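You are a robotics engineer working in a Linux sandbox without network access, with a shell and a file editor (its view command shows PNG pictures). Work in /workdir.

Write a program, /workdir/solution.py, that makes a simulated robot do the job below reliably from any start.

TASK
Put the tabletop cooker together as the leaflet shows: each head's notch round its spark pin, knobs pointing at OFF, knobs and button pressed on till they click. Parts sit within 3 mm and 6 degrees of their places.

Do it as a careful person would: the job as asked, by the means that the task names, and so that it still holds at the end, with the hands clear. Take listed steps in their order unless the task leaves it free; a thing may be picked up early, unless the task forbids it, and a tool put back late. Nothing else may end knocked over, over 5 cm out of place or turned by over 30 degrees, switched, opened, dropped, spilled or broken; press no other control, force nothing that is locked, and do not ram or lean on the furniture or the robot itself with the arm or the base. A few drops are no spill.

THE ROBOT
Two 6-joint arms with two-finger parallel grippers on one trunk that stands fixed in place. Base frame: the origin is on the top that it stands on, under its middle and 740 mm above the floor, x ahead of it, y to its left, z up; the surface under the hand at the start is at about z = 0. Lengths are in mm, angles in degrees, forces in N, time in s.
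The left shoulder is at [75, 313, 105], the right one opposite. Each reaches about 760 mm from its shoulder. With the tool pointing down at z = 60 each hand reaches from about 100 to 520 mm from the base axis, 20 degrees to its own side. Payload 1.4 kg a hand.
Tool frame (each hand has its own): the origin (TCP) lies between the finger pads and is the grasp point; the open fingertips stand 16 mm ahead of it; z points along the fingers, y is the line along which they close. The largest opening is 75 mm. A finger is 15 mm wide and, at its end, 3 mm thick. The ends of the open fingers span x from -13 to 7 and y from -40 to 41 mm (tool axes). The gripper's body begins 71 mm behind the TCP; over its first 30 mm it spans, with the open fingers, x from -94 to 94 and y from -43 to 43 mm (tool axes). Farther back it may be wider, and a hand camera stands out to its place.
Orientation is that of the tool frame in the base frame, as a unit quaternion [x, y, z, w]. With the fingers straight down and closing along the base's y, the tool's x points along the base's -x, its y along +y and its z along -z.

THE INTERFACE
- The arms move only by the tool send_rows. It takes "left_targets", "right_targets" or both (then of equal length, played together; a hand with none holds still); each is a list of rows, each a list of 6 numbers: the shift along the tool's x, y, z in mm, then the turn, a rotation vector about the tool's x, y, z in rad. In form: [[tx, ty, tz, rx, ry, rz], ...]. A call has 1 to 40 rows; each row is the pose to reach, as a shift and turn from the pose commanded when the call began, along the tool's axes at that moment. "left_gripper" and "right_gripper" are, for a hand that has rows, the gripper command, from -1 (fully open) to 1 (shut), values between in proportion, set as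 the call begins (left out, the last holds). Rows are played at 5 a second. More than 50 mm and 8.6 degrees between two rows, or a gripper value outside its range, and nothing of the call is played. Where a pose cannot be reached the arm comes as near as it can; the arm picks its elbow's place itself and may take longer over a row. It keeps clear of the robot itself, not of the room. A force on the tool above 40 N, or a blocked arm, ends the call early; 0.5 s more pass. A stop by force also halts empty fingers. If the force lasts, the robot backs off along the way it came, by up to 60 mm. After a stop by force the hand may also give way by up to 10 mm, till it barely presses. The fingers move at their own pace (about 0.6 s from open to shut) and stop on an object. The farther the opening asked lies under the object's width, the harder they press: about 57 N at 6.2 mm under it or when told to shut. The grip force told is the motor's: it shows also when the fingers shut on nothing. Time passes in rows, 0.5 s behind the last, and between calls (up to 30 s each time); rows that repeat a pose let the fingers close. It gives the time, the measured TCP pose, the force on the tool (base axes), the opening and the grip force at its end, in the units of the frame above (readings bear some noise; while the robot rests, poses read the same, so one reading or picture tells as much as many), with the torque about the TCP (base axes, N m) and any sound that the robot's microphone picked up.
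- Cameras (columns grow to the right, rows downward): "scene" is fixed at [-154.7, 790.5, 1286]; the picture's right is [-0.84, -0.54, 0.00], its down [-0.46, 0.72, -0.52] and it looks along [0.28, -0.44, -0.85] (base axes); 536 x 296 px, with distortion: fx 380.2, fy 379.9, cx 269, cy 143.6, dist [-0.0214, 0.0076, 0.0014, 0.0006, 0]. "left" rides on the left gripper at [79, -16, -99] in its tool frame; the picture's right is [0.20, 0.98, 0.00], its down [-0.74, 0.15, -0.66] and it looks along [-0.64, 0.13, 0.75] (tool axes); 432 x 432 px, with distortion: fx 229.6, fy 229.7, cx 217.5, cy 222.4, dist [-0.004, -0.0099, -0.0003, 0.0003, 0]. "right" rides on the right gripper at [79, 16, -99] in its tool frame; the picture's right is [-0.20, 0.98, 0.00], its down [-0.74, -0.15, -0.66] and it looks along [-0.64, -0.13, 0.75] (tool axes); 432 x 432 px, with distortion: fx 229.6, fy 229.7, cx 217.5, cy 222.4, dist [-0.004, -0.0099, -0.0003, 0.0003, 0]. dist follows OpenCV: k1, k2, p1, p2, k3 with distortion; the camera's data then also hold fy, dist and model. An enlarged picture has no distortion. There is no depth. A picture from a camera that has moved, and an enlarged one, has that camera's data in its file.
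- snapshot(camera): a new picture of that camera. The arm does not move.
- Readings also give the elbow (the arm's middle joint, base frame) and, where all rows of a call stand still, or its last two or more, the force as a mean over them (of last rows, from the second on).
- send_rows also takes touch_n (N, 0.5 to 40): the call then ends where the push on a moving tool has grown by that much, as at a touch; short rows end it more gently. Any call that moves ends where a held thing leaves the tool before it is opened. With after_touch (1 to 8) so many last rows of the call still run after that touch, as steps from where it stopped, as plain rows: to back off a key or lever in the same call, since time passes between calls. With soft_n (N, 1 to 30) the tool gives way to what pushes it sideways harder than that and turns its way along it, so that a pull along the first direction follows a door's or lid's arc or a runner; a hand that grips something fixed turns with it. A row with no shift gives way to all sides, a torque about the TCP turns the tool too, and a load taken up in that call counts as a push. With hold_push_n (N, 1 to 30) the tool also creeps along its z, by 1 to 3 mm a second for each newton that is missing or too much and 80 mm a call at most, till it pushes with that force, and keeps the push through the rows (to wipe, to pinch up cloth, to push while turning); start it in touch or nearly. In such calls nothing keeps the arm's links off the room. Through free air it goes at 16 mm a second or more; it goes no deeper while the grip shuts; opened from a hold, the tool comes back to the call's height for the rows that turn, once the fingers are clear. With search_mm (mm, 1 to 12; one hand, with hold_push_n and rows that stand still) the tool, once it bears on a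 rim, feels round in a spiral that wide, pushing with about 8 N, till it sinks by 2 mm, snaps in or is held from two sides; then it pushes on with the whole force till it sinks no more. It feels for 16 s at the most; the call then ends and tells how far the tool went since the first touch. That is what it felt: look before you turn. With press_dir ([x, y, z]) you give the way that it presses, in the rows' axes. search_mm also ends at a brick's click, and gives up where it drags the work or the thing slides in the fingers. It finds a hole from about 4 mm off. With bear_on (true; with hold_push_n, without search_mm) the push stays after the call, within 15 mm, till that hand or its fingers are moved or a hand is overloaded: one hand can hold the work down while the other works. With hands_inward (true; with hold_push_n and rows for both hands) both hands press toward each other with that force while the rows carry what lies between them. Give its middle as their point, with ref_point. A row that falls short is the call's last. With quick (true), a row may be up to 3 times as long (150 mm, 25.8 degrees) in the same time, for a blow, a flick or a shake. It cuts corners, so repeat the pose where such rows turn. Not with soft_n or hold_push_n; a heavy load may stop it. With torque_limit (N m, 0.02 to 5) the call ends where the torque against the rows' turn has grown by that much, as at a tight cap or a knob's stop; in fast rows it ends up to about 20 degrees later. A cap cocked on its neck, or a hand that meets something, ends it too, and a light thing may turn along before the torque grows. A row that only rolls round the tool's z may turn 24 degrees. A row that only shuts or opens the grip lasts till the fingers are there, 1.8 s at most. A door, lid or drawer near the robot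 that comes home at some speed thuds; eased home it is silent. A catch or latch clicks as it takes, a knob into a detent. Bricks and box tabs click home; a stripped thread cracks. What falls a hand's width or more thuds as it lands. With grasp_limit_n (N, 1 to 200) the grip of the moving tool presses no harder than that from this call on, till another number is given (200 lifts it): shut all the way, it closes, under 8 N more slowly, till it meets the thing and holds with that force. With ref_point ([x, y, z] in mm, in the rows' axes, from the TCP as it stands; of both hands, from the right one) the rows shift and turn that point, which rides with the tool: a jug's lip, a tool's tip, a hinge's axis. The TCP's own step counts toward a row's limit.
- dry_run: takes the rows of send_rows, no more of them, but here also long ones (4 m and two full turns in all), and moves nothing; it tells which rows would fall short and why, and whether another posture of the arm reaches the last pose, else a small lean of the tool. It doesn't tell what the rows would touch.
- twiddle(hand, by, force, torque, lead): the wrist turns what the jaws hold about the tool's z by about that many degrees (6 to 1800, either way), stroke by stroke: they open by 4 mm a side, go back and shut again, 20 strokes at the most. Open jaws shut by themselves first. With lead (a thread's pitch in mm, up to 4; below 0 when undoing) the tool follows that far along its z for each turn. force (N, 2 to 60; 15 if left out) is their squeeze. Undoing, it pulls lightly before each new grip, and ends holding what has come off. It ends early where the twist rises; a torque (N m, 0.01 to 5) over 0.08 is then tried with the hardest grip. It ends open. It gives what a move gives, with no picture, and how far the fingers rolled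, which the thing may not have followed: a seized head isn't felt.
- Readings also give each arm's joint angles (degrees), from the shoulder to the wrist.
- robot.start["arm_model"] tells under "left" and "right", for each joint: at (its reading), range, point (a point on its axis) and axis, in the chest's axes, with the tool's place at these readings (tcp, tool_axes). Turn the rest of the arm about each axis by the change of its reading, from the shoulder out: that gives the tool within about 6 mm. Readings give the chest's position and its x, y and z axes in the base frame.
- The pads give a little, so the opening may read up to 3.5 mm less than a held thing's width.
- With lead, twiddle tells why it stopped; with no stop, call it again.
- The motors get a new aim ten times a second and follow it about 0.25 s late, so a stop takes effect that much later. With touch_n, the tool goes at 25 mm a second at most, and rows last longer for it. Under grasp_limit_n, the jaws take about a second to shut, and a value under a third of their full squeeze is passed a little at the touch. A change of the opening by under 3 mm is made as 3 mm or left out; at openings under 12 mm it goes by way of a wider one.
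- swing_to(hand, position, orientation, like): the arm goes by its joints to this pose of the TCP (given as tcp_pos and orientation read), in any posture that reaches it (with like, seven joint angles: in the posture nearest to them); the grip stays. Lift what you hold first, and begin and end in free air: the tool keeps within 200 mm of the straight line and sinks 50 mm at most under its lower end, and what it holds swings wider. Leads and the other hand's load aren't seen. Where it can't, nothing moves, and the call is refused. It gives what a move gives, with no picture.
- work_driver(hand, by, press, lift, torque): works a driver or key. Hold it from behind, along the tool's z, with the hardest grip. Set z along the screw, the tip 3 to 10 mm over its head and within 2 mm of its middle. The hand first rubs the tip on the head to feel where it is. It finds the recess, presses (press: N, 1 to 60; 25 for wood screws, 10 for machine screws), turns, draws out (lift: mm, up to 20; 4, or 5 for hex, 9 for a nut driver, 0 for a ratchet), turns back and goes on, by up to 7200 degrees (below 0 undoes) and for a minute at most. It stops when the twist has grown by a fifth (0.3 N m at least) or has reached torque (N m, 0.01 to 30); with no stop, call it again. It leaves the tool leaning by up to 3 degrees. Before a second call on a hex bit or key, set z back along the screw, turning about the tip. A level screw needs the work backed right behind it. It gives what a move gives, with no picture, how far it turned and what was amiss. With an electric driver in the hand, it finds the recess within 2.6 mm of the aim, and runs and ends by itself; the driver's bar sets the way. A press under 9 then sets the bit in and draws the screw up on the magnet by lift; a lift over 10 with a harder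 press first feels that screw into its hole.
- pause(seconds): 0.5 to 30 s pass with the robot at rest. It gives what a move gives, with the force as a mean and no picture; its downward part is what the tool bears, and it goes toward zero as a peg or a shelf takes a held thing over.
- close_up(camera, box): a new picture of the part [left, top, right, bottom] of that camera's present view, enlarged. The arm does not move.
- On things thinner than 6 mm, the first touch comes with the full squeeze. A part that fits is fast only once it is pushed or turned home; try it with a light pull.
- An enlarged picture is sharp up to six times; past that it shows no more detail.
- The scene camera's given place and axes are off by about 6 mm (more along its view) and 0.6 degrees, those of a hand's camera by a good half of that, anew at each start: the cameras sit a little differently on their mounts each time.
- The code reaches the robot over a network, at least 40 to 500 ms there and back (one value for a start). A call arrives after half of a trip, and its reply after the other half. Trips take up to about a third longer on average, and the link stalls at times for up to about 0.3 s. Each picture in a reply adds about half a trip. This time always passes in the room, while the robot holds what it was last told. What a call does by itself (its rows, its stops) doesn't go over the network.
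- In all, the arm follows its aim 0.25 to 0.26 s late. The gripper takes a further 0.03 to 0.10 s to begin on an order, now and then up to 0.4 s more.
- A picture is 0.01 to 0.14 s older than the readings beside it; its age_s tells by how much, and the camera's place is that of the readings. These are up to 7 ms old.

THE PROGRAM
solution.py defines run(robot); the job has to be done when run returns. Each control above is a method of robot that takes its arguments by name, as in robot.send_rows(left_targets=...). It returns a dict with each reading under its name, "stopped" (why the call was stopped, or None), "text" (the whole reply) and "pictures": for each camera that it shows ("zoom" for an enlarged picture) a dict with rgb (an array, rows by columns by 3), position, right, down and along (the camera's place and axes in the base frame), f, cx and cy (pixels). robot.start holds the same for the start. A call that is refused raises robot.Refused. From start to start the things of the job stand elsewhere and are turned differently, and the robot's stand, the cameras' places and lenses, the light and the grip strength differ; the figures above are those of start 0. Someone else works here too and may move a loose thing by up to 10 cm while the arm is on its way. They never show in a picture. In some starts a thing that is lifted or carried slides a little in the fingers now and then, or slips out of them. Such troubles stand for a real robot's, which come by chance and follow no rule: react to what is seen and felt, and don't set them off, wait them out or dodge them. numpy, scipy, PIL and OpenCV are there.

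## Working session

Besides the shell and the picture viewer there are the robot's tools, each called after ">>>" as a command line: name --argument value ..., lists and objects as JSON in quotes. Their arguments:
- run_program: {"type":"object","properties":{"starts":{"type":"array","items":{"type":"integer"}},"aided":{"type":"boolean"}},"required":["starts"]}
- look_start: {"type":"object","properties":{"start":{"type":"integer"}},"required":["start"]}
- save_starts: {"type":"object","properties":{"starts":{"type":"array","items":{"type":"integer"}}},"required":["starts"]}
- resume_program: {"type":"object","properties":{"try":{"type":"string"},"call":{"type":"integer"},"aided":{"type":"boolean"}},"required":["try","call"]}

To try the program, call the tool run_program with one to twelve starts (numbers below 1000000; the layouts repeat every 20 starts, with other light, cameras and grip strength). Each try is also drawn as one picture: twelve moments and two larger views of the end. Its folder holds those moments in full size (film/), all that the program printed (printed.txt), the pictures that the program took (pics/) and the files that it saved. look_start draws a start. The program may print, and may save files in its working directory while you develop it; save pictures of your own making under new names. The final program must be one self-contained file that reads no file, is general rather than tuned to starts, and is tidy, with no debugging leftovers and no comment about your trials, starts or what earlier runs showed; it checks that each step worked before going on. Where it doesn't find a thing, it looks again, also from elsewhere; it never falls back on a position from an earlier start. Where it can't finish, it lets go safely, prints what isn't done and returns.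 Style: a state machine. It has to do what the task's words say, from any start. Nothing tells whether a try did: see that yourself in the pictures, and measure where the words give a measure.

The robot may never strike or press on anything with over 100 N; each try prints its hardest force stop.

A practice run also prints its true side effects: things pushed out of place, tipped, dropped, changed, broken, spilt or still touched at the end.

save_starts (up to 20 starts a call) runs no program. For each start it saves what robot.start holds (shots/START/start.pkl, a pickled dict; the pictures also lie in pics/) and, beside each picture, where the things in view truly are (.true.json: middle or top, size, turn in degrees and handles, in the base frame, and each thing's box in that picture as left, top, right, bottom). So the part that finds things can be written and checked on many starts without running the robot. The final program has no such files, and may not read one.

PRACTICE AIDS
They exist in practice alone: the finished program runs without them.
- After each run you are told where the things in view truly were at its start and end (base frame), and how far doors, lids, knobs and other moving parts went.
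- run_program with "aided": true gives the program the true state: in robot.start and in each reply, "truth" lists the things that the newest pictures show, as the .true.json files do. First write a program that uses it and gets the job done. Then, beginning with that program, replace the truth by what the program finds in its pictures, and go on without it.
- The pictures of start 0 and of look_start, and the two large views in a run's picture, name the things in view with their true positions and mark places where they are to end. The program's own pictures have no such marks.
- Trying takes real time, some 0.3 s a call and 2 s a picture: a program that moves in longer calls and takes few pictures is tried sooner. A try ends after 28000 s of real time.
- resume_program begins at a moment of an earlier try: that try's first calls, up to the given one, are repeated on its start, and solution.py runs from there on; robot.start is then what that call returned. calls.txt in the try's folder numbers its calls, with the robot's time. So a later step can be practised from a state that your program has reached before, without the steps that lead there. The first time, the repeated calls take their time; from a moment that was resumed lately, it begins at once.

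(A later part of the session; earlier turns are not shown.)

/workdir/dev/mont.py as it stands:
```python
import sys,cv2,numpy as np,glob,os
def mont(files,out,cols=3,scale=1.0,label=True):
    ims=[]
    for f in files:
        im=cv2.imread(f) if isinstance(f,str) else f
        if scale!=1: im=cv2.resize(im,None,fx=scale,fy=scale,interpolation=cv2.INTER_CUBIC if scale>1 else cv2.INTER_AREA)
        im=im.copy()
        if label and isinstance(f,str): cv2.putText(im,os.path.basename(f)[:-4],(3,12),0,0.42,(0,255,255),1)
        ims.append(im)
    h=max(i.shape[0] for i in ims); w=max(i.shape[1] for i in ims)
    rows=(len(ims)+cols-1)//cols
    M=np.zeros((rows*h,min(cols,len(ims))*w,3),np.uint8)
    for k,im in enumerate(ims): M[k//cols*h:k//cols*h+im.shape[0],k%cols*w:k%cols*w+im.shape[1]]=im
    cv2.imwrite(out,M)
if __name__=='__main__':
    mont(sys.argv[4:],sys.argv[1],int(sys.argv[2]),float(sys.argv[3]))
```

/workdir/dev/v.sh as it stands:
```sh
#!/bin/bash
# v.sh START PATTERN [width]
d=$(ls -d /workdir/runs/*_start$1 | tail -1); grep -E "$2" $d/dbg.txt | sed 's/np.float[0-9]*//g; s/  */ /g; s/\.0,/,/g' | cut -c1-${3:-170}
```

```bash
cd /workdir; cat src/d_vision.py src/e_plan.py src/h_calib.py src/i_find.py
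```

```text
# ---------------------------------------------------------------- fitting models to pictures


class View:
    """A picture, the pose of its camera, and the pixels that the camera's own hand covers."""

    def __init__(self, picture, camera, own=()):
        self.picture, self.rgb, self.camera = picture, picture["rgb"], camera
        self.focal = np.array([picture["f"], picture.get("fy", picture["f"])])
        self.centre = np.array([picture["cx"], picture["cy"]]) - 0.5
        self.dist, self.shrunken = picture.get("dist"), {}
        self.size = np.array(self.rgb.shape[1::-1])
        self.tone = cv2.GaussianBlur(self.rgb.astype(np.float32), (0, 0), 0.7)
        self.grain = max(0.5, float(np.median(norm(self.tone[2:] - self.tone[:-2], axis=2))) / 4)
        covered = np.zeros(self.rgb.shape[:2], np.uint8)
        for corners in own:
            outline = cv2.convexHull(self.project(corners).round().astype(np.int32))
            cv2.fillConvexPoly(covered, outline, 1)
        rim = 2 * int(2 + self.focal[0] / 200) + 1
        self.covered = cv2.dilate(covered, np.ones((rim, rim), np.uint8)) > 0

    def project(self, points):
        p = (np.asarray(points, float) - self.camera[:3, 3]) @ self.camera[:3, :3]
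        xy = p[..., :2] / np.maximum(p[..., 2:], 1.0)
        if self.dist is not None:
            k1, k2, p1, p2 = self.dist[:4]
            x, y = xy[..., 0], xy[..., 1]
            r2 = np.minimum(x * x + y * y, 2.5)
            xy = xy * (1 + k1 * r2 + k2 * r2 * r2)[..., None] + np.stack(
                [2 * p1 * x * y + p2 * (r2 + 2 * x * x), p1 * (r2 + 2 * y * y) + 2 * p2 * x * y], -1)
        return xy * self.focal + self.centre

    def shows(self, uv):
        inside = ((uv > 3) & (uv < self.size - 4)).all(-1)
        at = np.clip(uv, 0, self.size - 1).astype(int)
        return inside & ~self.covered[at[..., 1], at[..., 0]]

    def colours(self, uv):
        uv = np.clip(uv, -1, self.size).astype(np.float32)
        return cv2.remap(self.tone, uv[..., 0], uv[..., 1], cv2.INTER_CUBIC,
                         borderMode=cv2.BORDER_REPLICATE).reshape(uv.shape[:-1] + (3,))

    def slopes(self, shrink):
        """The gradients along columns and rows of each colour of the shrunken picture."""
        if shrink not in self.shrunken:
            small = cv2.resize(self.tone, None, fx=1 / shrink, fy=1 / shrink, interpolation=cv2.INTER_AREA)
            small = np.log(cv2.GaussianBlur(small, (0, 0), 0.9) + 15)
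            free = cv2.resize(np.uint8(~self.covered), small.shape[1::-1], interpolation=cv2.INTER_NEAREST)
            free = cv2.erode(free, np.ones((3, 3), np.uint8))
            self.shrunken[shrink] = np.array([cv2.Sobel(small, -1, *order).transpose(2, 0, 1) * free / 8
                                              for order in ((1, 0), (0, 1))])
        return self.shrunken[shrink]

    def scale(self, point):
        """Pixels to the mm at a point."""
        return self.focal[0] / max((point - self.camera[:3, 3]) @ self.camera[:3, 2], 20.0)


class Outline:
    """The edge points of a model that a view should show. Of dark solids, only the silhouette."""

    def __init__(self, view, solids, where, others=()):
        eye = apply(inv(where), view.camera[:3, 3])
        edges = [solid.edges(eye) for solid in solids]
        points, tangents = (np.vstack(part) for part in zip(*edges))
        dark = np.concatenate([np.full(len(e[0]), s.dark) for e, s in zip(edges, solids)])
        keep = view.shows(view.project(apply(where, points)))
        points, tangents, dark = points[keep], tangents[keep], dark[keep]

        reach = norm(points - eye, axis=1)
        side = unit(np.cross(points - eye, tangents))
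        rays = [unit(points - eye + side * s) for s in (0.04, -0.04)]
        black = [first_hit([s for s in solids if s.dark], eye, r) for r in rays]
        light = [first_hit([s for s in solids if not s.dark], eye, r) for r in rays]
        keep = np.minimum(black, light).max(0) > reach - 0.4
        keep &= ~dark | (np.isinf(black[0]) != np.isinf(black[1]))
        side[np.isinf(black[1])] *= -1
        for (blockers, at), aside in itertools.product(others, (-1.5, 1.5)):
            to = inv(at) @ where
            origin = apply(to, eye)
            rays = unit(apply(to, points + side * aside) - origin)
            black = first_hit([s for s in blockers if s.dark], origin, rays)
            light = first_hit([s for s in blockers if not s.dark], origin, rays)
            keep &= (np.minimum(black, light) > reach - 3) & (~dark | np.isinf(black))

        self.view, self.points, self.dark = view, points[keep], dark[keep]
        self.uv = view.project(apply(where, self.points))
        along = unit(view.project(apply(where, self.points + 0.1 * tangents[keep])) - self.uv)
        outward = view.project(apply(where, self.points + 0.1 * side[keep])) - self.uv
        self.normals = np.c_[along[:, 1], -along[:, 0]]
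        self.normals *= np.sign((outward * self.normals).sum(1))[:, None]

    def crossings(self, reach, most=6):
        """For each point, where edges cross its normal within the reach, and how clear they are."""
        steps = np.arange(-int(reach + 3), int(reach + 3) + 0.1, 0.5)
        line = self.uv[:, None] + self.normals[:, None] * steps[:, None]
        along = np.c_[-self.normals[:, 1], self.normals[:, 0]][:, None]
        profile = sum(self.view.colours(line + along * k) for k in (-2.4, -0.8, 0.8, 2.4)) / 4
        slope = profile[:, 2:] - profile[:, :-2]
        slope = np.where(self.dark[:, None], np.maximum(slope.mean(2) + slope.max(2), 0) / 2, norm(slope, axis=2) / 1.73)
        before, peak, after = slope[:, :-2], slope[:, 1:-1], slope[:, 2:]
        place = steps[2:-2] + 0.25 * (before - after) / np.minimum(before - 2 * peak + after, -1e-6)
        peak = np.where((peak > before) & (peak >= after), peak, 0)
        order = np.argsort(-peak, axis=1)[:, :most]
        peak, place = np.take_along_axis(peak, order, 1), np.take_along_axis(place, order, 1)
        faint = np.maximum(3 * self.view.grain, peak[:, :1] * np.where(self.dark, 0.3, 0.06)[:, None])
        return np.where(peak > 0, place, 0), peak ** 2 / (peak ** 2 + faint ** 2)

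    def agreement(self):
        """The share of the outline that lies on edges as it stands."""
        if len(self.uv) < 6:
            return 0.0
        place, clear = self.crossings(4)
        return (clear / (1 + (place / 2) ** 4)).max(1).mean()

    def best_slide(self, reach):
        """The shift in pixels, within the reach, that lays the outline best on edges, and its score."""
        shrink = max(1.0, round(reach / 11) / 2)
        span, stride = int(np.ceil(reach / shrink)), 1 + len(self.uv) // 200
        slopes = np.pad(self.view.slopes(shrink), ((0, 0), (0, 0), (span, span + 2), (span, span + 2)))
        total, cells = 0.0, ((self.uv[::stride] + 0.5) / shrink).astype(int)
        for (u, v), (nx, ny), dark in zip(cells, self.normals[::stride].tolist(), self.dark[::stride]):
            gx, gy = slopes[..., v:v + 2 * span + 1, u:u + 2 * span + 1]
            across, along = gx * nx + gy * ny, abs(gx * ny - gy * nx).sum(0)
            across = across.sum(0) if dark else abs(across).sum(0)
            total = total + across / (abs(across) + 2 * along + (0.3 if dark else 0.09))
        v, u = np.unravel_index(total.argmax(), total.shape)
        return np.array([u - span, v - span]) * shrink, total.max() / len(cells)


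SHARP = (2.0, 1.0, 0.4)
Fit = collections.namedtuple("Fit", "pose support count doubt")


def slide(view, solids, where, reach, others=()):
    """The pose shifted across the view, by at most reach mm, to where it matches best, and its score."""
    outline = Outline(view, solids, where, others)
    if len(outline.uv) < 10:
        return where, 0.0
    scale = view.scale(apply(where, outline.points.mean(0)))
    pixels, score = outline.best_slide(reach * scale)
    return shift(*view.camera[:3, :2] @ pixels / scale) @ where, score


def fit(views, solids, start, leeway, others=(), prior=None, blur=(2.5, 1.0, 0.4)):
    """Refine a model's pose against the edges in the views.

    leeway gives the standard deviations about the prior pose. Each round scatters many guesses by
    its blur (mm), pulls each onto the nearest edges and keeps the best. The result tells the share
    of the outline that lies on edges (support), its number of points and the pose's covariance.
    """
    result = Fit(start, 0.0, 0, np.diag(leeway ** 2))
    prior, stiffness = start if prior is None else prior, np.diag(leeway ** -2.0)
    scatter = np.random.default_rng(0).normal(size=(40, 6)) * np.linspace(0, 0.7, 40)[:, None]
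    for mm in blur:
        where, rows = result.pose, []
        for view in views:
            outline = Outline(view, solids, where, others)
            if len(outline.uv) >= 6:
                scale = view.scale(apply(where, outline.points.mean(0)))
                fine = max(0.55, 0.11 * scale)
                place, clear = outline.crossings(3 * mm * scale)
                moved = [view.project(apply(nudge(where, step), outline.points)) for step in np.eye(6) * 1e-4]
                jacobian = ((moved - outline.uv) * outline.normals).sum(2).T / 1e-4
                rows.append((jacobian / fine, place / fine, clear, np.full(len(place), max(1.0, mm * scale / fine))))
        if not rows:
            return result._replace(support=0.0, count=0)
        jacobian, place, clear, coarse = (np.concatenate(part) for part in zip(*rows))
        place, clear, back = place.T.astype(np.float32), clear.T.astype(np.float32), between(where, prior)
        products = (jacobian[:, :, None] * jacobian[:, None]).reshape(-1, 36)
        reach = np.linalg.inv((coarse ** -2 @ products).reshape(6, 6) / len(coarse) + stiffness / 2)
        steps = scatter @ np.linalg.cholesky((reach + reach.T) / 2).T
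        for share in (0.6, 0.45, 0.3, 0.2, 0.12, 0.0, 0.0):
            width = np.maximum(1.2, share * coarse).astype(np.float32)
            miss = (place[:, None] - (steps @ jacobian.T).astype(np.float32)) / width
            weight = clear[:, None] / (1 + miss * miss) ** 2 / width ** 2
            hessian = (weight.sum(0) @ products).reshape(-1, 6, 6) + stiffness
            pull = (weight * place[:, None]).sum(0) @ jacobian + stiffness @ back
            steps = np.linalg.solve(hessian, pull[..., None])[..., 0]
        hits = (clear[:, None] / (1 + (miss / 1.2) ** 4)).max(0).sum(1)
        best = np.argmax(hits - (((steps - back) / leeway) ** 2).sum(1))
        result = Fit(nudge(where, steps[best]), hits[best] / len(coarse), len(coarse), np.linalg.inv(hessian[best]))
    return result


def fits_near(views, solids, guesses, reach, leeway, others=(), blur=(3.0, 2.0, 1.0, 0.4), prior=None):
    """Fits that begin within reach mm of the likeliest of the guesses, the best first."""
    starts = sorted((slide(views[0], solids, guess, reach, others) for guess in guesses), key=lambda s: -s[1])
    fits = [fit(views, solids, start, leeway, others, prior, blur) for start, _ in starts[:8]]
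    return sorted(fits, key=lambda found: -found.support * found.count / (found.count + 10))


# ---------------------------------------------------------------- the table seen from above

CELL, CORNER, CELLS = 2.0, np.array([-40.0, -600.0]), (400, 700)
GRID = np.dstack([np.moveaxis(np.indices(CELLS), 0, 2) * CELL + CORNER, np.zeros(CELLS)])


def cell_of(points):
    index = np.clip(((np.asarray(points)[..., :2] - CORNER) / CELL).round().astype(int), 0, np.array(CELLS) - 1)
    return index[..., 0], index[..., 1]


def patch(radius):
    """The x and y of the cells in a square round the origin."""
    half = int(radius / CELL)
    return np.mgrid[-half:half + 1, -half:half + 1] * CELL


def disc(radius, hole=-1.0):
    distance = np.hypot(*patch(radius))
    return ((distance <= radius) & (distance > hole)).astype(np.uint8)


def mean_over(image, mask):
    return cv2.filter2D(image.astype(np.float32), -1, (mask / mask.sum()).astype(np.float32))


def from_above(view, height):
    """The picture laid on the grid at a height, and the cells that it shows."""
    points = GRID + UP * height
    rays, uv = unit(points - view.camera[:3, 3]), view.project(points)
    shown = view.shows(uv) & (rays @ view.camera[:3, 2] > 0.55) & (rays[..., 2] < -0.42)
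    return np.maximum(view.colours(uv), 0) + 6, shown


def peaks(score, apart, least, most):
    """The best cells of a map of scores, at least so many mm apart."""
    score, found = score.astype(np.float32), []
    while len(found) < most and score.max() > least:
        found.append(np.unravel_index(score.argmax(), score.shape))
        cv2.circle(score, (int(found[-1][1]), int(found[-1][0])), int(apart / CELL), least, -1)
    return found


def cooker_guesses(view):
    """Poses at which dark spots on a light ground make the pattern of the cooker's sockets."""
    colours, shown = from_above(view, TOP + 3)
    light = np.log(colours.mean(2))
    spots = np.clip(cv2.erode(light, disc(19, 16)) - mean_over(light, disc(7)), 0, 0.7)
    spots = cv2.GaussianBlur(cv2.dilate(np.where(shown, spots, 0).astype(np.float32), disc(6)), (0, 0), 1.0)
    yaws = np.arange(-30, 31, 2)
    scores = np.array([sum(np.roll(spots, -(socket / CELL).round().astype(int), (0, 1))
                           for socket in SOCKETS @ turn("z", yaw)[:2, :2].T) for yaw in yaws])
    return [shift(*GRID[cell] + UP * TOP) @ turn("z", yaws[scores.argmax(0)[cell]])
            for cell in peaks(scores.max(0), 30, 2.85, 3)]


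def heights_of(bodies, ground):
    """The ground's heights with the bodies, each given as (solids, pose), standing on it."""
    heights = ground.astype(np.float32)
    for solids, where in bodies:
        points = apply(where, skin(solids))
        (top, left), (bottom, right) = cell_of(points.min(0) - CELL), cell_of(points.max(0) + CELL)
        window = np.s_[top:bottom + 1, left:right + 1]
        eye = points.mean(0) + UP * 2e4
        rays = unit(GRID[window].reshape(-1, 3) - eye)
        depth = first_hit(solids, apply(inv(where), eye), rays @ where[:3, :3])
        heights[window] = np.maximum(heights[window], (eye[2] + depth * rays[:, 2]).reshape(heights[window].shape))
    return heights


class Terrain:
    """What stands on the table, as a map of heights."""

    def __init__(self, bodies, ground):
        self.heights = heights_of(bodies, ground)
        self.widened = functools.lru_cache(maxsize=None)(lambda margin: cv2.dilate(self.heights, disc(margin)))

    def room(self, tools, shape, margin):
        """For each tool pose, how far the shape stays above all that is within the margin sideways."""
        tools = np.asarray(tools)
        points = shape @ tools[..., :3, :3].swapaxes(-1, -2) + tools[..., None, :3, 3]
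        return (points[..., 2] - self.widened(margin)[cell_of(points)]).min(-1)


# ---------------------------------------------------------------- calibration


def calibrate_mount(hand, pictures):
    """Find the camera's place on the hand from the outline of the open fingers."""
    views = [View(picture, hand.told_mount) for picture in pictures]
    sight = unit(hand.told_mount[:3, 3] - [0, 0, 10])
    found = fits_near(views, fingers(round(hand.width, 1), 2.0), [shift(*sight * depth) for depth in (-6, 0, 6)],
                      12, spread(6, 0.3))[0]
    dbg('mount', hand.side, ps(between(np.eye(4), found.pose)), found.support, found.count)  #DBG
    hand.mount = inv(found.pose) @ hand.told_mount
    return found.support


def calibrate_joints(hands, sightings, cooker):
    """Set the joints' biases so that all sightings agree on one level cooker, and return its pose.

    A sighting is (hand, joint readings, the cooker's pose in the camera's frame, its covariance).
    """
    weights = [np.linalg.cholesky(np.linalg.inv(4 * doubt + np.diag(spread(0.8, 0.2) ** 2))).T for *_, doubt in sightings]

    def adopt(x):
        for hand, errors in zip(hands, x[4:].reshape(-1, 9)):
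            hand.correct(errors[:6], errors[6:])
        return nudge(cooker, np.r_[x[:3], 0, 0, np.radians(x[3])])

    def misses(x):
        place = adopt(x)
        seen = [hand.tool_at(joints) @ hand.mount @ where for hand, joints, where, _ in sightings]
        return np.concatenate([weight @ between(place, where) for weight, where in zip(weights, seen)]
                              + [x[2:3] * 3, (x[4:].reshape(-1, 9) / [0.6, 0.8, 0.6, 3, 3, 3, 3, 3.5, 2.5]).ravel()])

    rough = least_squares(misses, np.zeros(4 + 9 * len(hands)), loss="soft_l1").x
    best = least_squares(misses, rough, loss="cauchy", f_scale=3.0).x
    dbg('joints', best[4:], pp(adopt(best)), 'miss', norm(misses(best)[:6 * len(sightings)].reshape(-1, 6), axis=1).max())  #DBG
    return adopt(best)


# ---------------------------------------------------------------- finding things on the table


def cells_under(where, half_x, half_y):
    return (abs(apply(inv(where), GRID)[..., :2]) < [half_x, half_y]).all(2)


class Overview:
    """Several views blended into one picture of the table and the cooker's top from above."""

    def __init__(self, views, cooker):
        self.cooker, self.on_cooker = cooker, cells_under(cooker, 120, 160)
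        self.level = np.where(self.on_cooker, TOP + 9, BOARD + 8)
        total, weights = 1e-9, 1e-9
        for view in views:
            colours, shown = from_above(view, self.level[..., None])
            eye = apply(inv(cooker), view.camera[:3, 3])
            rays = apply(inv(cooker), GRID[shown] + np.outer(self.level[shown], UP)) - eye
            shown[shown] = first_hit(CASING, eye, unit(rays)) > norm(rays, axis=1)
            weight = shown * unit(GRID - view.camera[:3, 3])[..., 2] ** 16
            total, weights = total + colours * weight[..., None], weights + weight[..., None]
        self.shown, self.colours = weights[..., 0] > 1e-7, np.log(total / weights).astype(np.float32)
        self.colours[~self.shown] = np.median(self.colours[self.shown], axis=0)
        red, green, blue = np.moveaxis(self.colours, 2, 0)
        self.light, self.warm = self.colours.max(2), red - blue
        self.red, self.yellow = red - green - np.maximum(green - blue, 0), green - blue - 1.5 * (red - green)
        wood = np.median(self.warm[self.shown & ~self.on_cooker & (GRID[..., 0] < cooker[0, 3] - 150)])
        self.pale = np.where(self.shown & ~self.on_cooker, self.warm < wood - 0.42, 0.3)

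    def pale_sheet(self, depth, width, yaw):
        """How well a pale rectangle fits round each cell, given as the middle of its near edge."""
        x, y = np.tensordot(turn("z", -yaw)[:2, :2], patch(np.hypot(depth, width / 2) + 20), 1)
        beyond = np.maximum(abs(x - depth / 2) - depth / 2, abs(y) - width / 2)
        return self.contrast(self.pale, abs(beyond + 8) < 8, abs(beyond - 8) < 8)

    def leaflet(self):
        """The pose of the middle of the leaflet's foot, behind the cooker."""
        score = np.where(cells_under(self.cooker @ shift(230), 115, 150), self.pale_sheet(100, 420, 0), -1)
        return shift(*GRID[peaks(score, 0, -2, 1)[0]])

    def ground(self):
        """The heights of the bare table and of the drying boards on it."""
        yaws, heights = range(-10, 11, 2), np.zeros(CELLS)
        scores = np.array([self.pale_sheet(320, 250, yaw) for yaw in yaws])
        for cell in peaks(scores.max(0), 300, 0.4, 2):
            heights[cells_under(shift(*GRID[cell]) @ turn("z", yaws[scores.argmax(0)[cell]]) @ shift(163), 161, 126)] = BOARD
        return heights

    def contrast(self, feature, inside, *outsides):
        return mean_over(feature, inside) - np.max([mean_over(feature, mask) for mask in outsides], axis=0)

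    def blob(self, feature, inside, clear):
        """How far the feature stands out in the mask from each quarter of a ring round it."""
        (x, y), ring = patch(clear + 6), disc(clear + 6, clear)
        around = np.sort([mean_over(feature, ring * (a > abs(b))) for a, b in ((x, y), (-x, y), (y, x), (-y, x))], 0)
        return mean_over(feature, inside) - around[2:].mean(0)

    def circle(self, radius):
        """How well edges run round each cell at the radius, up to 1."""
        gx, gy = (cv2.Sobel(self.colours, -1, *order) / 8 for order in ((0, 1), (1, 0)))
        edges = ((gx + 1j * gy) ** 2).sum(2)
        edges /= abs(edges) + 0.003
        (x, y), ring = patch(radius + 2.5), disc(radius + 2.5, radius - 2.5)
        kernel = ring * np.exp(2j * np.arctan2(y, x)) / ring.sum()
        return sum(cv2.filter2D(part(edges).copy(), -1, part(kernel).copy()) for part in (np.real, np.imag))

    def frames(self, yaws):
        scores = []
        for yaw in yaws:
            x, y = np.tensordot(turn("z", -yaw)[:2, :2], patch(100), 1)
            bars = [self.contrast(-self.light, *((abs(a - at) < 4) & (abs(b) < 48) for at in (58, 44, 72)))
                    for a, b in ((x, y), (-x, y), (y, x), (-y, x))]
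            scores.append(np.sort(bars, 0)[:2].mean(0))
        return np.array(scores)

    def guesses(self, kind):
        """Poses at which a part of this kind may lie, the likeliest first."""
        yaws = np.zeros(CELLS)
        if kind is DRIP_RING:
            score = np.minimum(self.circle(53), self.circle(32))
        elif kind is HEAD:
            score = np.minimum(self.circle(28), self.blob(-self.light, disc(9), 16)) - np.maximum(
                self.contrast(self.yellow, disc(23, 17), disc(35, 29)), 0)
        elif kind is FLAME_RING:
            score = self.contrast(self.yellow, disc(23, 17), disc(10), disc(35, 29))
        elif kind is LID:
            score = self.blob(-self.light - 0.3 * np.maximum(self.warm, 0), disc(22, 12), 30)
            score = np.minimum(score, self.circle(26) + 0.2 * score)
        elif kind is SUPPORT:
            scores = self.frames(range(0, 90, 6))
            score, yaws = scores.max(0), 6 * scores.argmax(0)
        elif kind is KNOB:
            score = self.blob(-self.light, disc(15), 24) / 2
        else:
            score = self.blob(self.red, disc(9), 20) / 2
        seen = mean_over(self.shown, disc(30)) > 0.85
        self.score = score  #DBG
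        return [shift(*GRID[cell][:2], self.level[cell] - 9) @ turn("z", yaws[cell])
                for cell in peaks(np.where(seen, score, 0), 36, 0.12, 12)]


def cooker_near(view, guess, reach):
    """The fit of the cooker from a rough guess, in a view whose camera may be some degrees off."""
    guesses = [guess @ turn(axis, angle) for axis in "xyz" for angle in (-4, 4)]
    found = fits_near([view], FITTINGS, guesses, reach, spread(15, 4), blur=(4, 2.5, 1.2, 0.6))[0]
    return fit([view], FITTINGS, found.pose, spread(15, 4), blur=(2.5, 1.2, 0.6))


def mark_shown(view, kind, where):
    """How clearly the notch or pointer of a part at this pose shows."""
    if kind is KNOB:
        lines = [[(x, y, 27) for x in (6, 9, 12, 15)] for y in (0, -2.9, 2.9)]
        stripe, *sides = np.log(np.maximum(view.colours(view.project(apply(where, lines))).mean(2), 0) + 10)
        return np.clip(2 * (stripe - np.max(sides, 0)), 0, 1).mean()
    return Outline(view, kind.solids[-1:], where).agreement() if kind is HEAD else 1.0


def poses_of(view, kind, guess, others):
    """The ways in which a loose part may lie near the guess, the best first."""
    tilt = np.degrees(np.arcsin(min(BOARD / kind.radius, 0.42)))
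    tilted = [turn("z", way) @ turn("y", tilt) @ turn("z", -way) @ shift(z=-4) for way in range(0, 360, 60)]
    level = [shift(z=z) for z in (-10, -5, 0, 5)]
    yaws, middle = {KNOB: range(0, 180, 15), SUPPORT: (-6, -3, 0, 3, 6)}.get(kind, [0]), shift(z=kind.height / 2)
    fits = []
    for rests, most in ((level, 2), (tilted, 3)):
        guesses = [guess @ middle @ rest @ turn("z", yaw) @ inv(middle) for rest in rests for yaw in yaws]
        fits += fits_near([view], kind.solids, guesses, 18, spread(10, 8), others)[:most]
    for found in fits:
        yaws = {HEAD: range(0, 360, 3), KNOB: (0, 180)}.get(kind, [0])
        where = max((found.pose @ turn("z", yaw) for yaw in yaws), key=lambda m: mark_shown(view, kind, m))
        yield fit([view], kind.solids, where, spread(5, 5), others, blur=(1.5, 0.8, 0.4))
```

```bash
cd /workdir; cat dev/p1.py dev/lay.py dev/rec.py dev/lab.py; ls runs | tr '\n' ' '; ls dev | tr '\n' ' '
```

```text
from rl import *
R=Run(sys.argv[1]); L=R.notes('loose')[-1]; b=R.bench; b.ground=L['ground']; b.leaflet=L['leaflet']; b.loose=[Part(KN[n],m) for n,m in L['parts']]
p=min([p for p in b.loose if p.kind.name==sys.argv[2]],key=lambda p:p.pose[1,3]*int(sys.argv[3])); b.loose.remove(p); T=b.terrain(); st=rested(p.kind,p.pose,b.ground); print(pp(p.pose),pp(st),st[:3,2],apply(st,p.kind.skin)[:,2].min())
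h=min(b.hands,key=lambda h:norm(h.arm.base-st[:3,3]))
for hold in p.kind.holds:
    tools,c=grasps(hold); W=st@tools; sl=np.min([h.slack(m) for m in (W,shift(z=20)@W,W@shift(z=-32))],0); room=T.room(W,hand_shape(hold.width+14),2)
    for a,s,r in zip(range(0,360,hold.step),sl.reshape(-1,15),room.reshape(-1,15)):
        if (s>0).any(): print(a,' '.join('%4.0f'%y if x>0 else '   .' for x,y in zip(s,r)))
b.loose.append(p); S=R.notes('survey')[-1]; o=Overview(R.before(S['n'],S['count']),R.ck)
im=img(np.clip(np.exp(o.colours),0,255).astype('u1')); im[cv2.morphologyEx(b.terrain().heights,cv2.MORPH_GRADIENT,np.ones((2,2)))>8]=(0,255,0); out([im[::-1,::-1].copy()],1,1.5)
import json,numpy as np,cv2,pickle
from mont import mont
def truth(s):
    o=[]
    for c in('scene','left','right'):
        for t in json.load(open(f'/workdir/shots/{s%20}/pics/000_{c}.true.json'))['things']:
            if 'centre' in t and 'size' in t and not any(u['name']==t['name'] and u['centre']==t['centre'] for u in o): o.append(t)
    return o
if __name__=='__main__':
  ims=[]
  col={'drip ring':(150,150,150),'burner head':(255,120,0),'flame ring':(0,190,220),'burner lid':(0,0,0),'pan support':(0,0,0),'cooker knob':(180,0,180),'spark button':(0,0,255)}
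  for s in range(20):
    im=np.full((290,470,3),255,'u1'); k=.36
    P=lambda p:(int(270-p[1]*k),int(280-p[0]*k))
    for sg in(1,-1):
        for r in(5,480): cv2.circle(im,P((60,300*sg)),int(r*k),(0,200,0),1)
    T=truth(s)
    for t in T:
        c=np.array(t['centre'][:2]); a=np.radians(t['yaw']); R=np.array([[np.cos(a),-np.sin(a)],[np.sin(a),np.cos(a)]]); cc=col.get(t['name'],(200,170,120))
        if t['name'] in col and t['name']!='pan support':
            cv2.circle(im,P(c),int(t['size'][0]/2*k),cc,2)
            if t['name'] in('burner head','cooker knob'): cv2.line(im,P(c),P(c+R@[0,45]),cc,2)
        else: cv2.polylines(im,[np.array([P(c+R@(np.array(q)*t['size'][:2])/2) for q in((1,1),(1,-1),(-1,-1),(-1,1))])],True,cc)
        if t['tilt']>2: cv2.putText(im,str(t['tilt']),P(c),0,.4,(0,0,255))
    cv2.putText(im,f"{s} n={sum(t['name'] in col for t in T)}",(3,14),0,.5,(0,0,0)); ims.append(im)
  mont(ims,'m.png',4)


import pickle, time, traceback
np.set_printoptions(precision=1, suppress=True, linewidth=200)
LOG = []
class Rec:
    def __init__(s, r):
        s.r = r; s.start = r.start; s.Refused = r.Refused; s.f = open('log.pkl', 'wb'); s.n = 0; s.t = 0
        pickle.dump(('start', {}, r.start), s.f); globals()['REC'] = s
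    def __getattr__(s, name):
        def call(**k):
            r = getattr(s.r, name)(**k); s.n += 1; s.t = r.get('time_s', s.t); s.last = r
            pickle.dump((name, k, r), s.f); s.f.flush()
            return r
        return call
_dbg = None
def dbg(*a):
    global _dbg
    if _dbg is None: _dbg = open('dbg.txt', 'w')
    print(f'[{REC.n} {REC.t:.0f}s]', *[round(float(x), 2) if isinstance(x, (float, np.floating)) else x for x in a], file=_dbg, flush=True)
def sound(): return [l for l in REC.last['text'].split('\n') if not l.startswith(('left_','right_','time','chest','left joints','right joints'))]
def note(tag, **k): pickle.dump(('note', tag, k), REC.f)
def pp(m): return f'({m[0,3]:.1f} {m[1,3]:.1f} {m[2,3]:.1f} y{yaw_of(m):.1f} t{tilt_of(m):.1f})'
def ps(s): return np.r_[s[:3], np.degrees(s[3:])]
_run = run
def run(robot):
    t = time.process_time()
    try: _run(Rec(robot))
    finally: dbg('cpu', time.process_time() - t); REC.f.close()
import pickle,sys,glob,time,os
sys.path.insert(0,'/workdir/dev')
from mont import mont
from lay import truth
exec(compile(''.join(open(f).read() for f in sorted(glob.glob('/workdir/src/*.py'))),'/workdir/solution.py','exec'))
np.set_printoptions(precision=2,suppress=True,linewidth=200)
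def dbg(*a): print(*[round(float(x), 2) if isinstance(x, (float, np.floating)) else x for x in a])
def note(*a,**k): pass
def pp(m): return f'({m[0,3]:.1f} {m[1,3]:.1f} {m[2,3]:.1f} y{yaw_of(m):.1f} t{tilt_of(m):.1f})'
def ps(s): return np.r_[s[:3], np.degrees(s[3:])]
def rundir(run): return sorted(glob.glob(f'/workdir/runs/{run}' if '_' in str(run) else f'/workdir/runs/*_start{run}'))[-1]
def log(run):
    L=[]
    with open(rundir(run)+'/log.pkl','rb') as f:
        while 1:
            try: L.append(pickle.load(f))
            except (EOFError,pickle.UnpicklingError): return L
def calls(run): return [l for l in log(run) if l[0]!='note']
def pics(run): return [(i,k['camera'],list(r['pictures'].values())[0]) for i,(n,k,r) in enumerate(calls(run)) if n in('snapshot','close_up')]
def img(rgb,txt='',sc=1,gam=.75):
    im=cv2.resize((255*(rgb[...,::-1]/255.)**gam).astype('u1'),None,fx=sc,fy=sc,interpolation=cv2.INTER_CUBIC if sc>=1 else cv2.INTER_AREA); cv2.putText(im,str(txt),(3,14),0,.5,(0,255,255)); return im
def draw(view,solids,where,txt='',sc=1,others=(),im=None,gam=.75):
    if im is None: im=img(view.rgb,txt,sc,gam)
    o=Outline(view,solids,where,others)
    for (u,v),d in zip((o.uv+.5)*sc-.5,o.dark): cv2.circle(im,(int(u*16),int(v*16)),12,(0,255,0) if d else (0,0,255),-1,cv2.LINE_AA,4)
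    return im
def out(ims,cols=4,sc=1): mont(ims,'/workdir/dev/m.png',cols,sc)
002_start1 003_start1 004_start1 004_start4 005_start19 005_start2 006_start8 007_start0 007_start12 008_start10 008_start13 008_start16 008_start2 008_start24 008_start25 008_start31 008_start35 008_start39 008_start47 009_start0 009_start1 010_start17 010_start2 011_start1 011_start17 011_start2 012_start0 012_start1 012_start10 012_start12 012_start13 012_start4 an1.py an2.py an3.py base0.py cal1.py cal2.py cal3.py ck.pkl d0.pkl d10.pkl d12.pkl d13.pkl d16.pkl d2.pkl d24.pkl d25.pkl d31.pkl d39.pkl d47.pkl data.py det.py ed.py ex1.pkl ex1.py fing.pkl fit_cooker.py fit_finger.py fit_parts.py fitlab.py lab.py lay.py lg.py m.png mk.sh mont.py p1.py prof.py rec.py rect.py rl.py scenes_a.png sight.pkl st.py t1.py t2.py t3.py v.sh 
```

```bash
cd /workdir/dev; python3 lay.py; cat rl.py; cd ..; dev/v.sh 0 'plan|SETBACK|CHECK' 250 | head -50
```

```text
from lab import *
KN={k.name:k for k in ORDER}
TN={'drip ring':DRIP_RING,'burner head':HEAD,'flame ring':FLAME_RING,'burner lid':LID,'pan support':SUPPORT,'cooker knob':KNOB,'spark button':BUTTON}
class Run:
    def __init__(s,r):
        L=log(r); s.C=[l for l in L if l[0]!='note']; s.N=[l[1:] for l in L if l[0]=='note']; s.start=s.C[0][2]; s.Refused=KeyError
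        s.bench=Bench(s); s.H={h.side:h for h in s.bench.hands}
        for c in s.notes('calib'):
            s.ck=s.bench.cooker=c['ck']
            for n,h in s.H.items(): h.bias,h.drift,h.mount=c['H'][n]
    def notes(s,tag): return [k for t,k in s.N if t==tag]
    def view(s,n):
        side=s.C[n][1]['camera']; h=s.H[side]
        h.width=[c[2][side+'_gripper_width'] for c in s.C[:n] if side+'_gripper_width' in c[2]][-1]
        return h.view_of(list(s.C[n][2]['pictures'].values())[0])
    def before(s,n,count): return [s.view(i) for i in [i for i in range(1,n+1) if s.C[i][0] in('snapshot','close_up')][-count:]]
def show(R,k,sc=.9):
    z,w=R.before(k['n'],2); kind=KN[k['kind']]
    oth=[(KN[a].solids,k['base'][0]@m) for (a,i),m in k['seated'].items()]
    return [draw(z,kind.solids,k['part'][0],f"{k['n']} {k['part'][1]:.2f}",sc,oth+[(FITTINGS,k['base'][0])]),draw(w,FITTINGS,k['base'][0],f"{k['base'][1]:.2f}",sc,oth+[(kind.solids,k['part'][0])])]
if __name__=='__main__':
    R=Run(sys.argv[1]); out(sum([show(R,min(R.notes('sight'),key=lambda k:abs(k['n']-int(n)))) for n in sys.argv[2:]],[]),4)
[103 167s] plan drip ring 0 (242.1 -269.2 8.8 y0.0 t1.4) right cost 1.78 1.78 hold (0, -53, 9) lean 15 goal (388.5 52.2 55.1 y15.0 t0.0) [[-6, -15, 124, 58, -9, -30], [40, 43, 40, 80, -2, 0]]
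[137 208s] == CHECK
[141 210s] CHECK drip ring 0 [ 0.5 -0.6 -0.1 0.2 0.2 0.1] 0.86
[141 210s] plan drip ring 1 (219.4 548.3 10.8 y-0.3 t7.8) left cost 0.71 0.71 hold (0, -53, 9) lean 5 goal (388.6 208.2 55.1 y-90.0 t0.0) [[52, 13, 96, 66, 6, -10], [-25, 20, 78, 79, 0, 4]]
[171 249s] == CHECK
[175 252s] CHECK drip ring 1 [-0.2 0.2 0.1 0.1 -0.1 0. ] 0.9
[175 252s] plan burner head 0 (397.2 -110.6 7.6 y22.3 t0.2) right cost 5.26 5.26 hold (0, 0, 9) lean 15 goal (388.5 52.2 59.6 y-0.0 t0.0) [[29, 22, 85, 57, -7, -18], [47, 44, 39, 81, 3, 21]]
[205 290s] == CHECK
[209 293s] CHECK burner head 0 [ 0.3 -0.5 -0. 0.2 -0.4 0. ] 0.79
[209 293s] plan burner head 1 (414.5 362.2 10.8 y-25.3 t1.1) left cost 4.3 4.3 hold (0, 0, 9) lean 5 goal (388.6 208.2 59.6 y-0.0 t0.0) [[8, 27, 78, 71, 1, 21], [-13, 22, 75, 81, -2, -25]]
[233 326s] == CHECK
[237 328s] CHECK burner head 1 [ 0.2 0.3 0.4 0.1 -0.2 0.1] 0.88
[237 328s] plan flame ring 0 (453.1 -199.7 6.1 y-0.0 t0.8) right cost 3.95 3.95 hold (0, 0, 9) lean 15 goal (388.5 52.2 73.0 y30.0 t0.0) [[14, 26, 80, 58, -1, 3], [47, 44, 36, 84, -1, 6]]
[266 365s] == CHECK
[270 367s] CHECK flame ring 0 [ 0.5 -0.9 0.2 0.1 -0.1 0.1] 0.86
[270 367s] plan flame ring 1 (374.1 558.9 11.9 y0.2 t1.4) left cost 3.28 3.28 hold (0, 0, 9) lean 5 goal (388.6 208.2 73.0 y-45.0 t0.0) [[38, 38, 61, 77, -1, 6], [-15, 22, 72, 83, -1, -2]]
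[298 405s] == CHECK
[302 408s] CHECK flame ring 1 [ 0.2 0.3 0.3 -0. -0.1 0. ] 0.91
[302 408s] plan lid 0 (254.0 -80.9 9.4 y0.0 t0.8) left cost 4.09 4.09 hold (0, 0, 9.5) lean 10 goal (388.5 52.2 80.9 y15.0 t0.0) [[-62, 37, 64, 71, -1, -4], [-37, 33, 53, 86, 1, 6]]
[326 440s] == CHECK
[330 442s] CHECK lid 0 [ 0.3 0.6 0.4 -1.2 -1.2 -0.3] 0.73
[330 442s] plan lid 1 (207.3 338.0 5.2 y4.3 t24.3) left cost 14.51 14.51 hold (0, 0, 9.5) lean 15 goal (388.6 208.2 80.9 y30.0 t0.0) [[30, -58, 148, 64, 25, 64], [-15, 12, 83, 72, -1, -2]]
[331 445s] SETBACK row 1 steps farther than a row can; nothing moved
[373 505s] plan lid 1 (207.3 338.0 5.2 y4.3 t24.3) left cost 14.51 14.51 hold (0, 0, 9.5) lean 15 goal (388.6 208.2 80.9 y30.0 t0.0) [[30, -58, 148, 64, 25, 64], [-15, 12, 83, 72, -1, -2]]
[384 521s] SETBACK the fingers missed the lid
[406 549s] SETBACK row 1 steps farther than a row can; nothing moved
[428 576s] SETBACK row 1 steps farther than a row can; nothing moved
[446 598s] SETBACK row 1 steps farther than a row can; nothing moved
[468 625s] SETBACK row 1 steps farther than a row can; nothing moved
[490 652s] SETBACK row 1 steps farther than a row can; nothing moved
```

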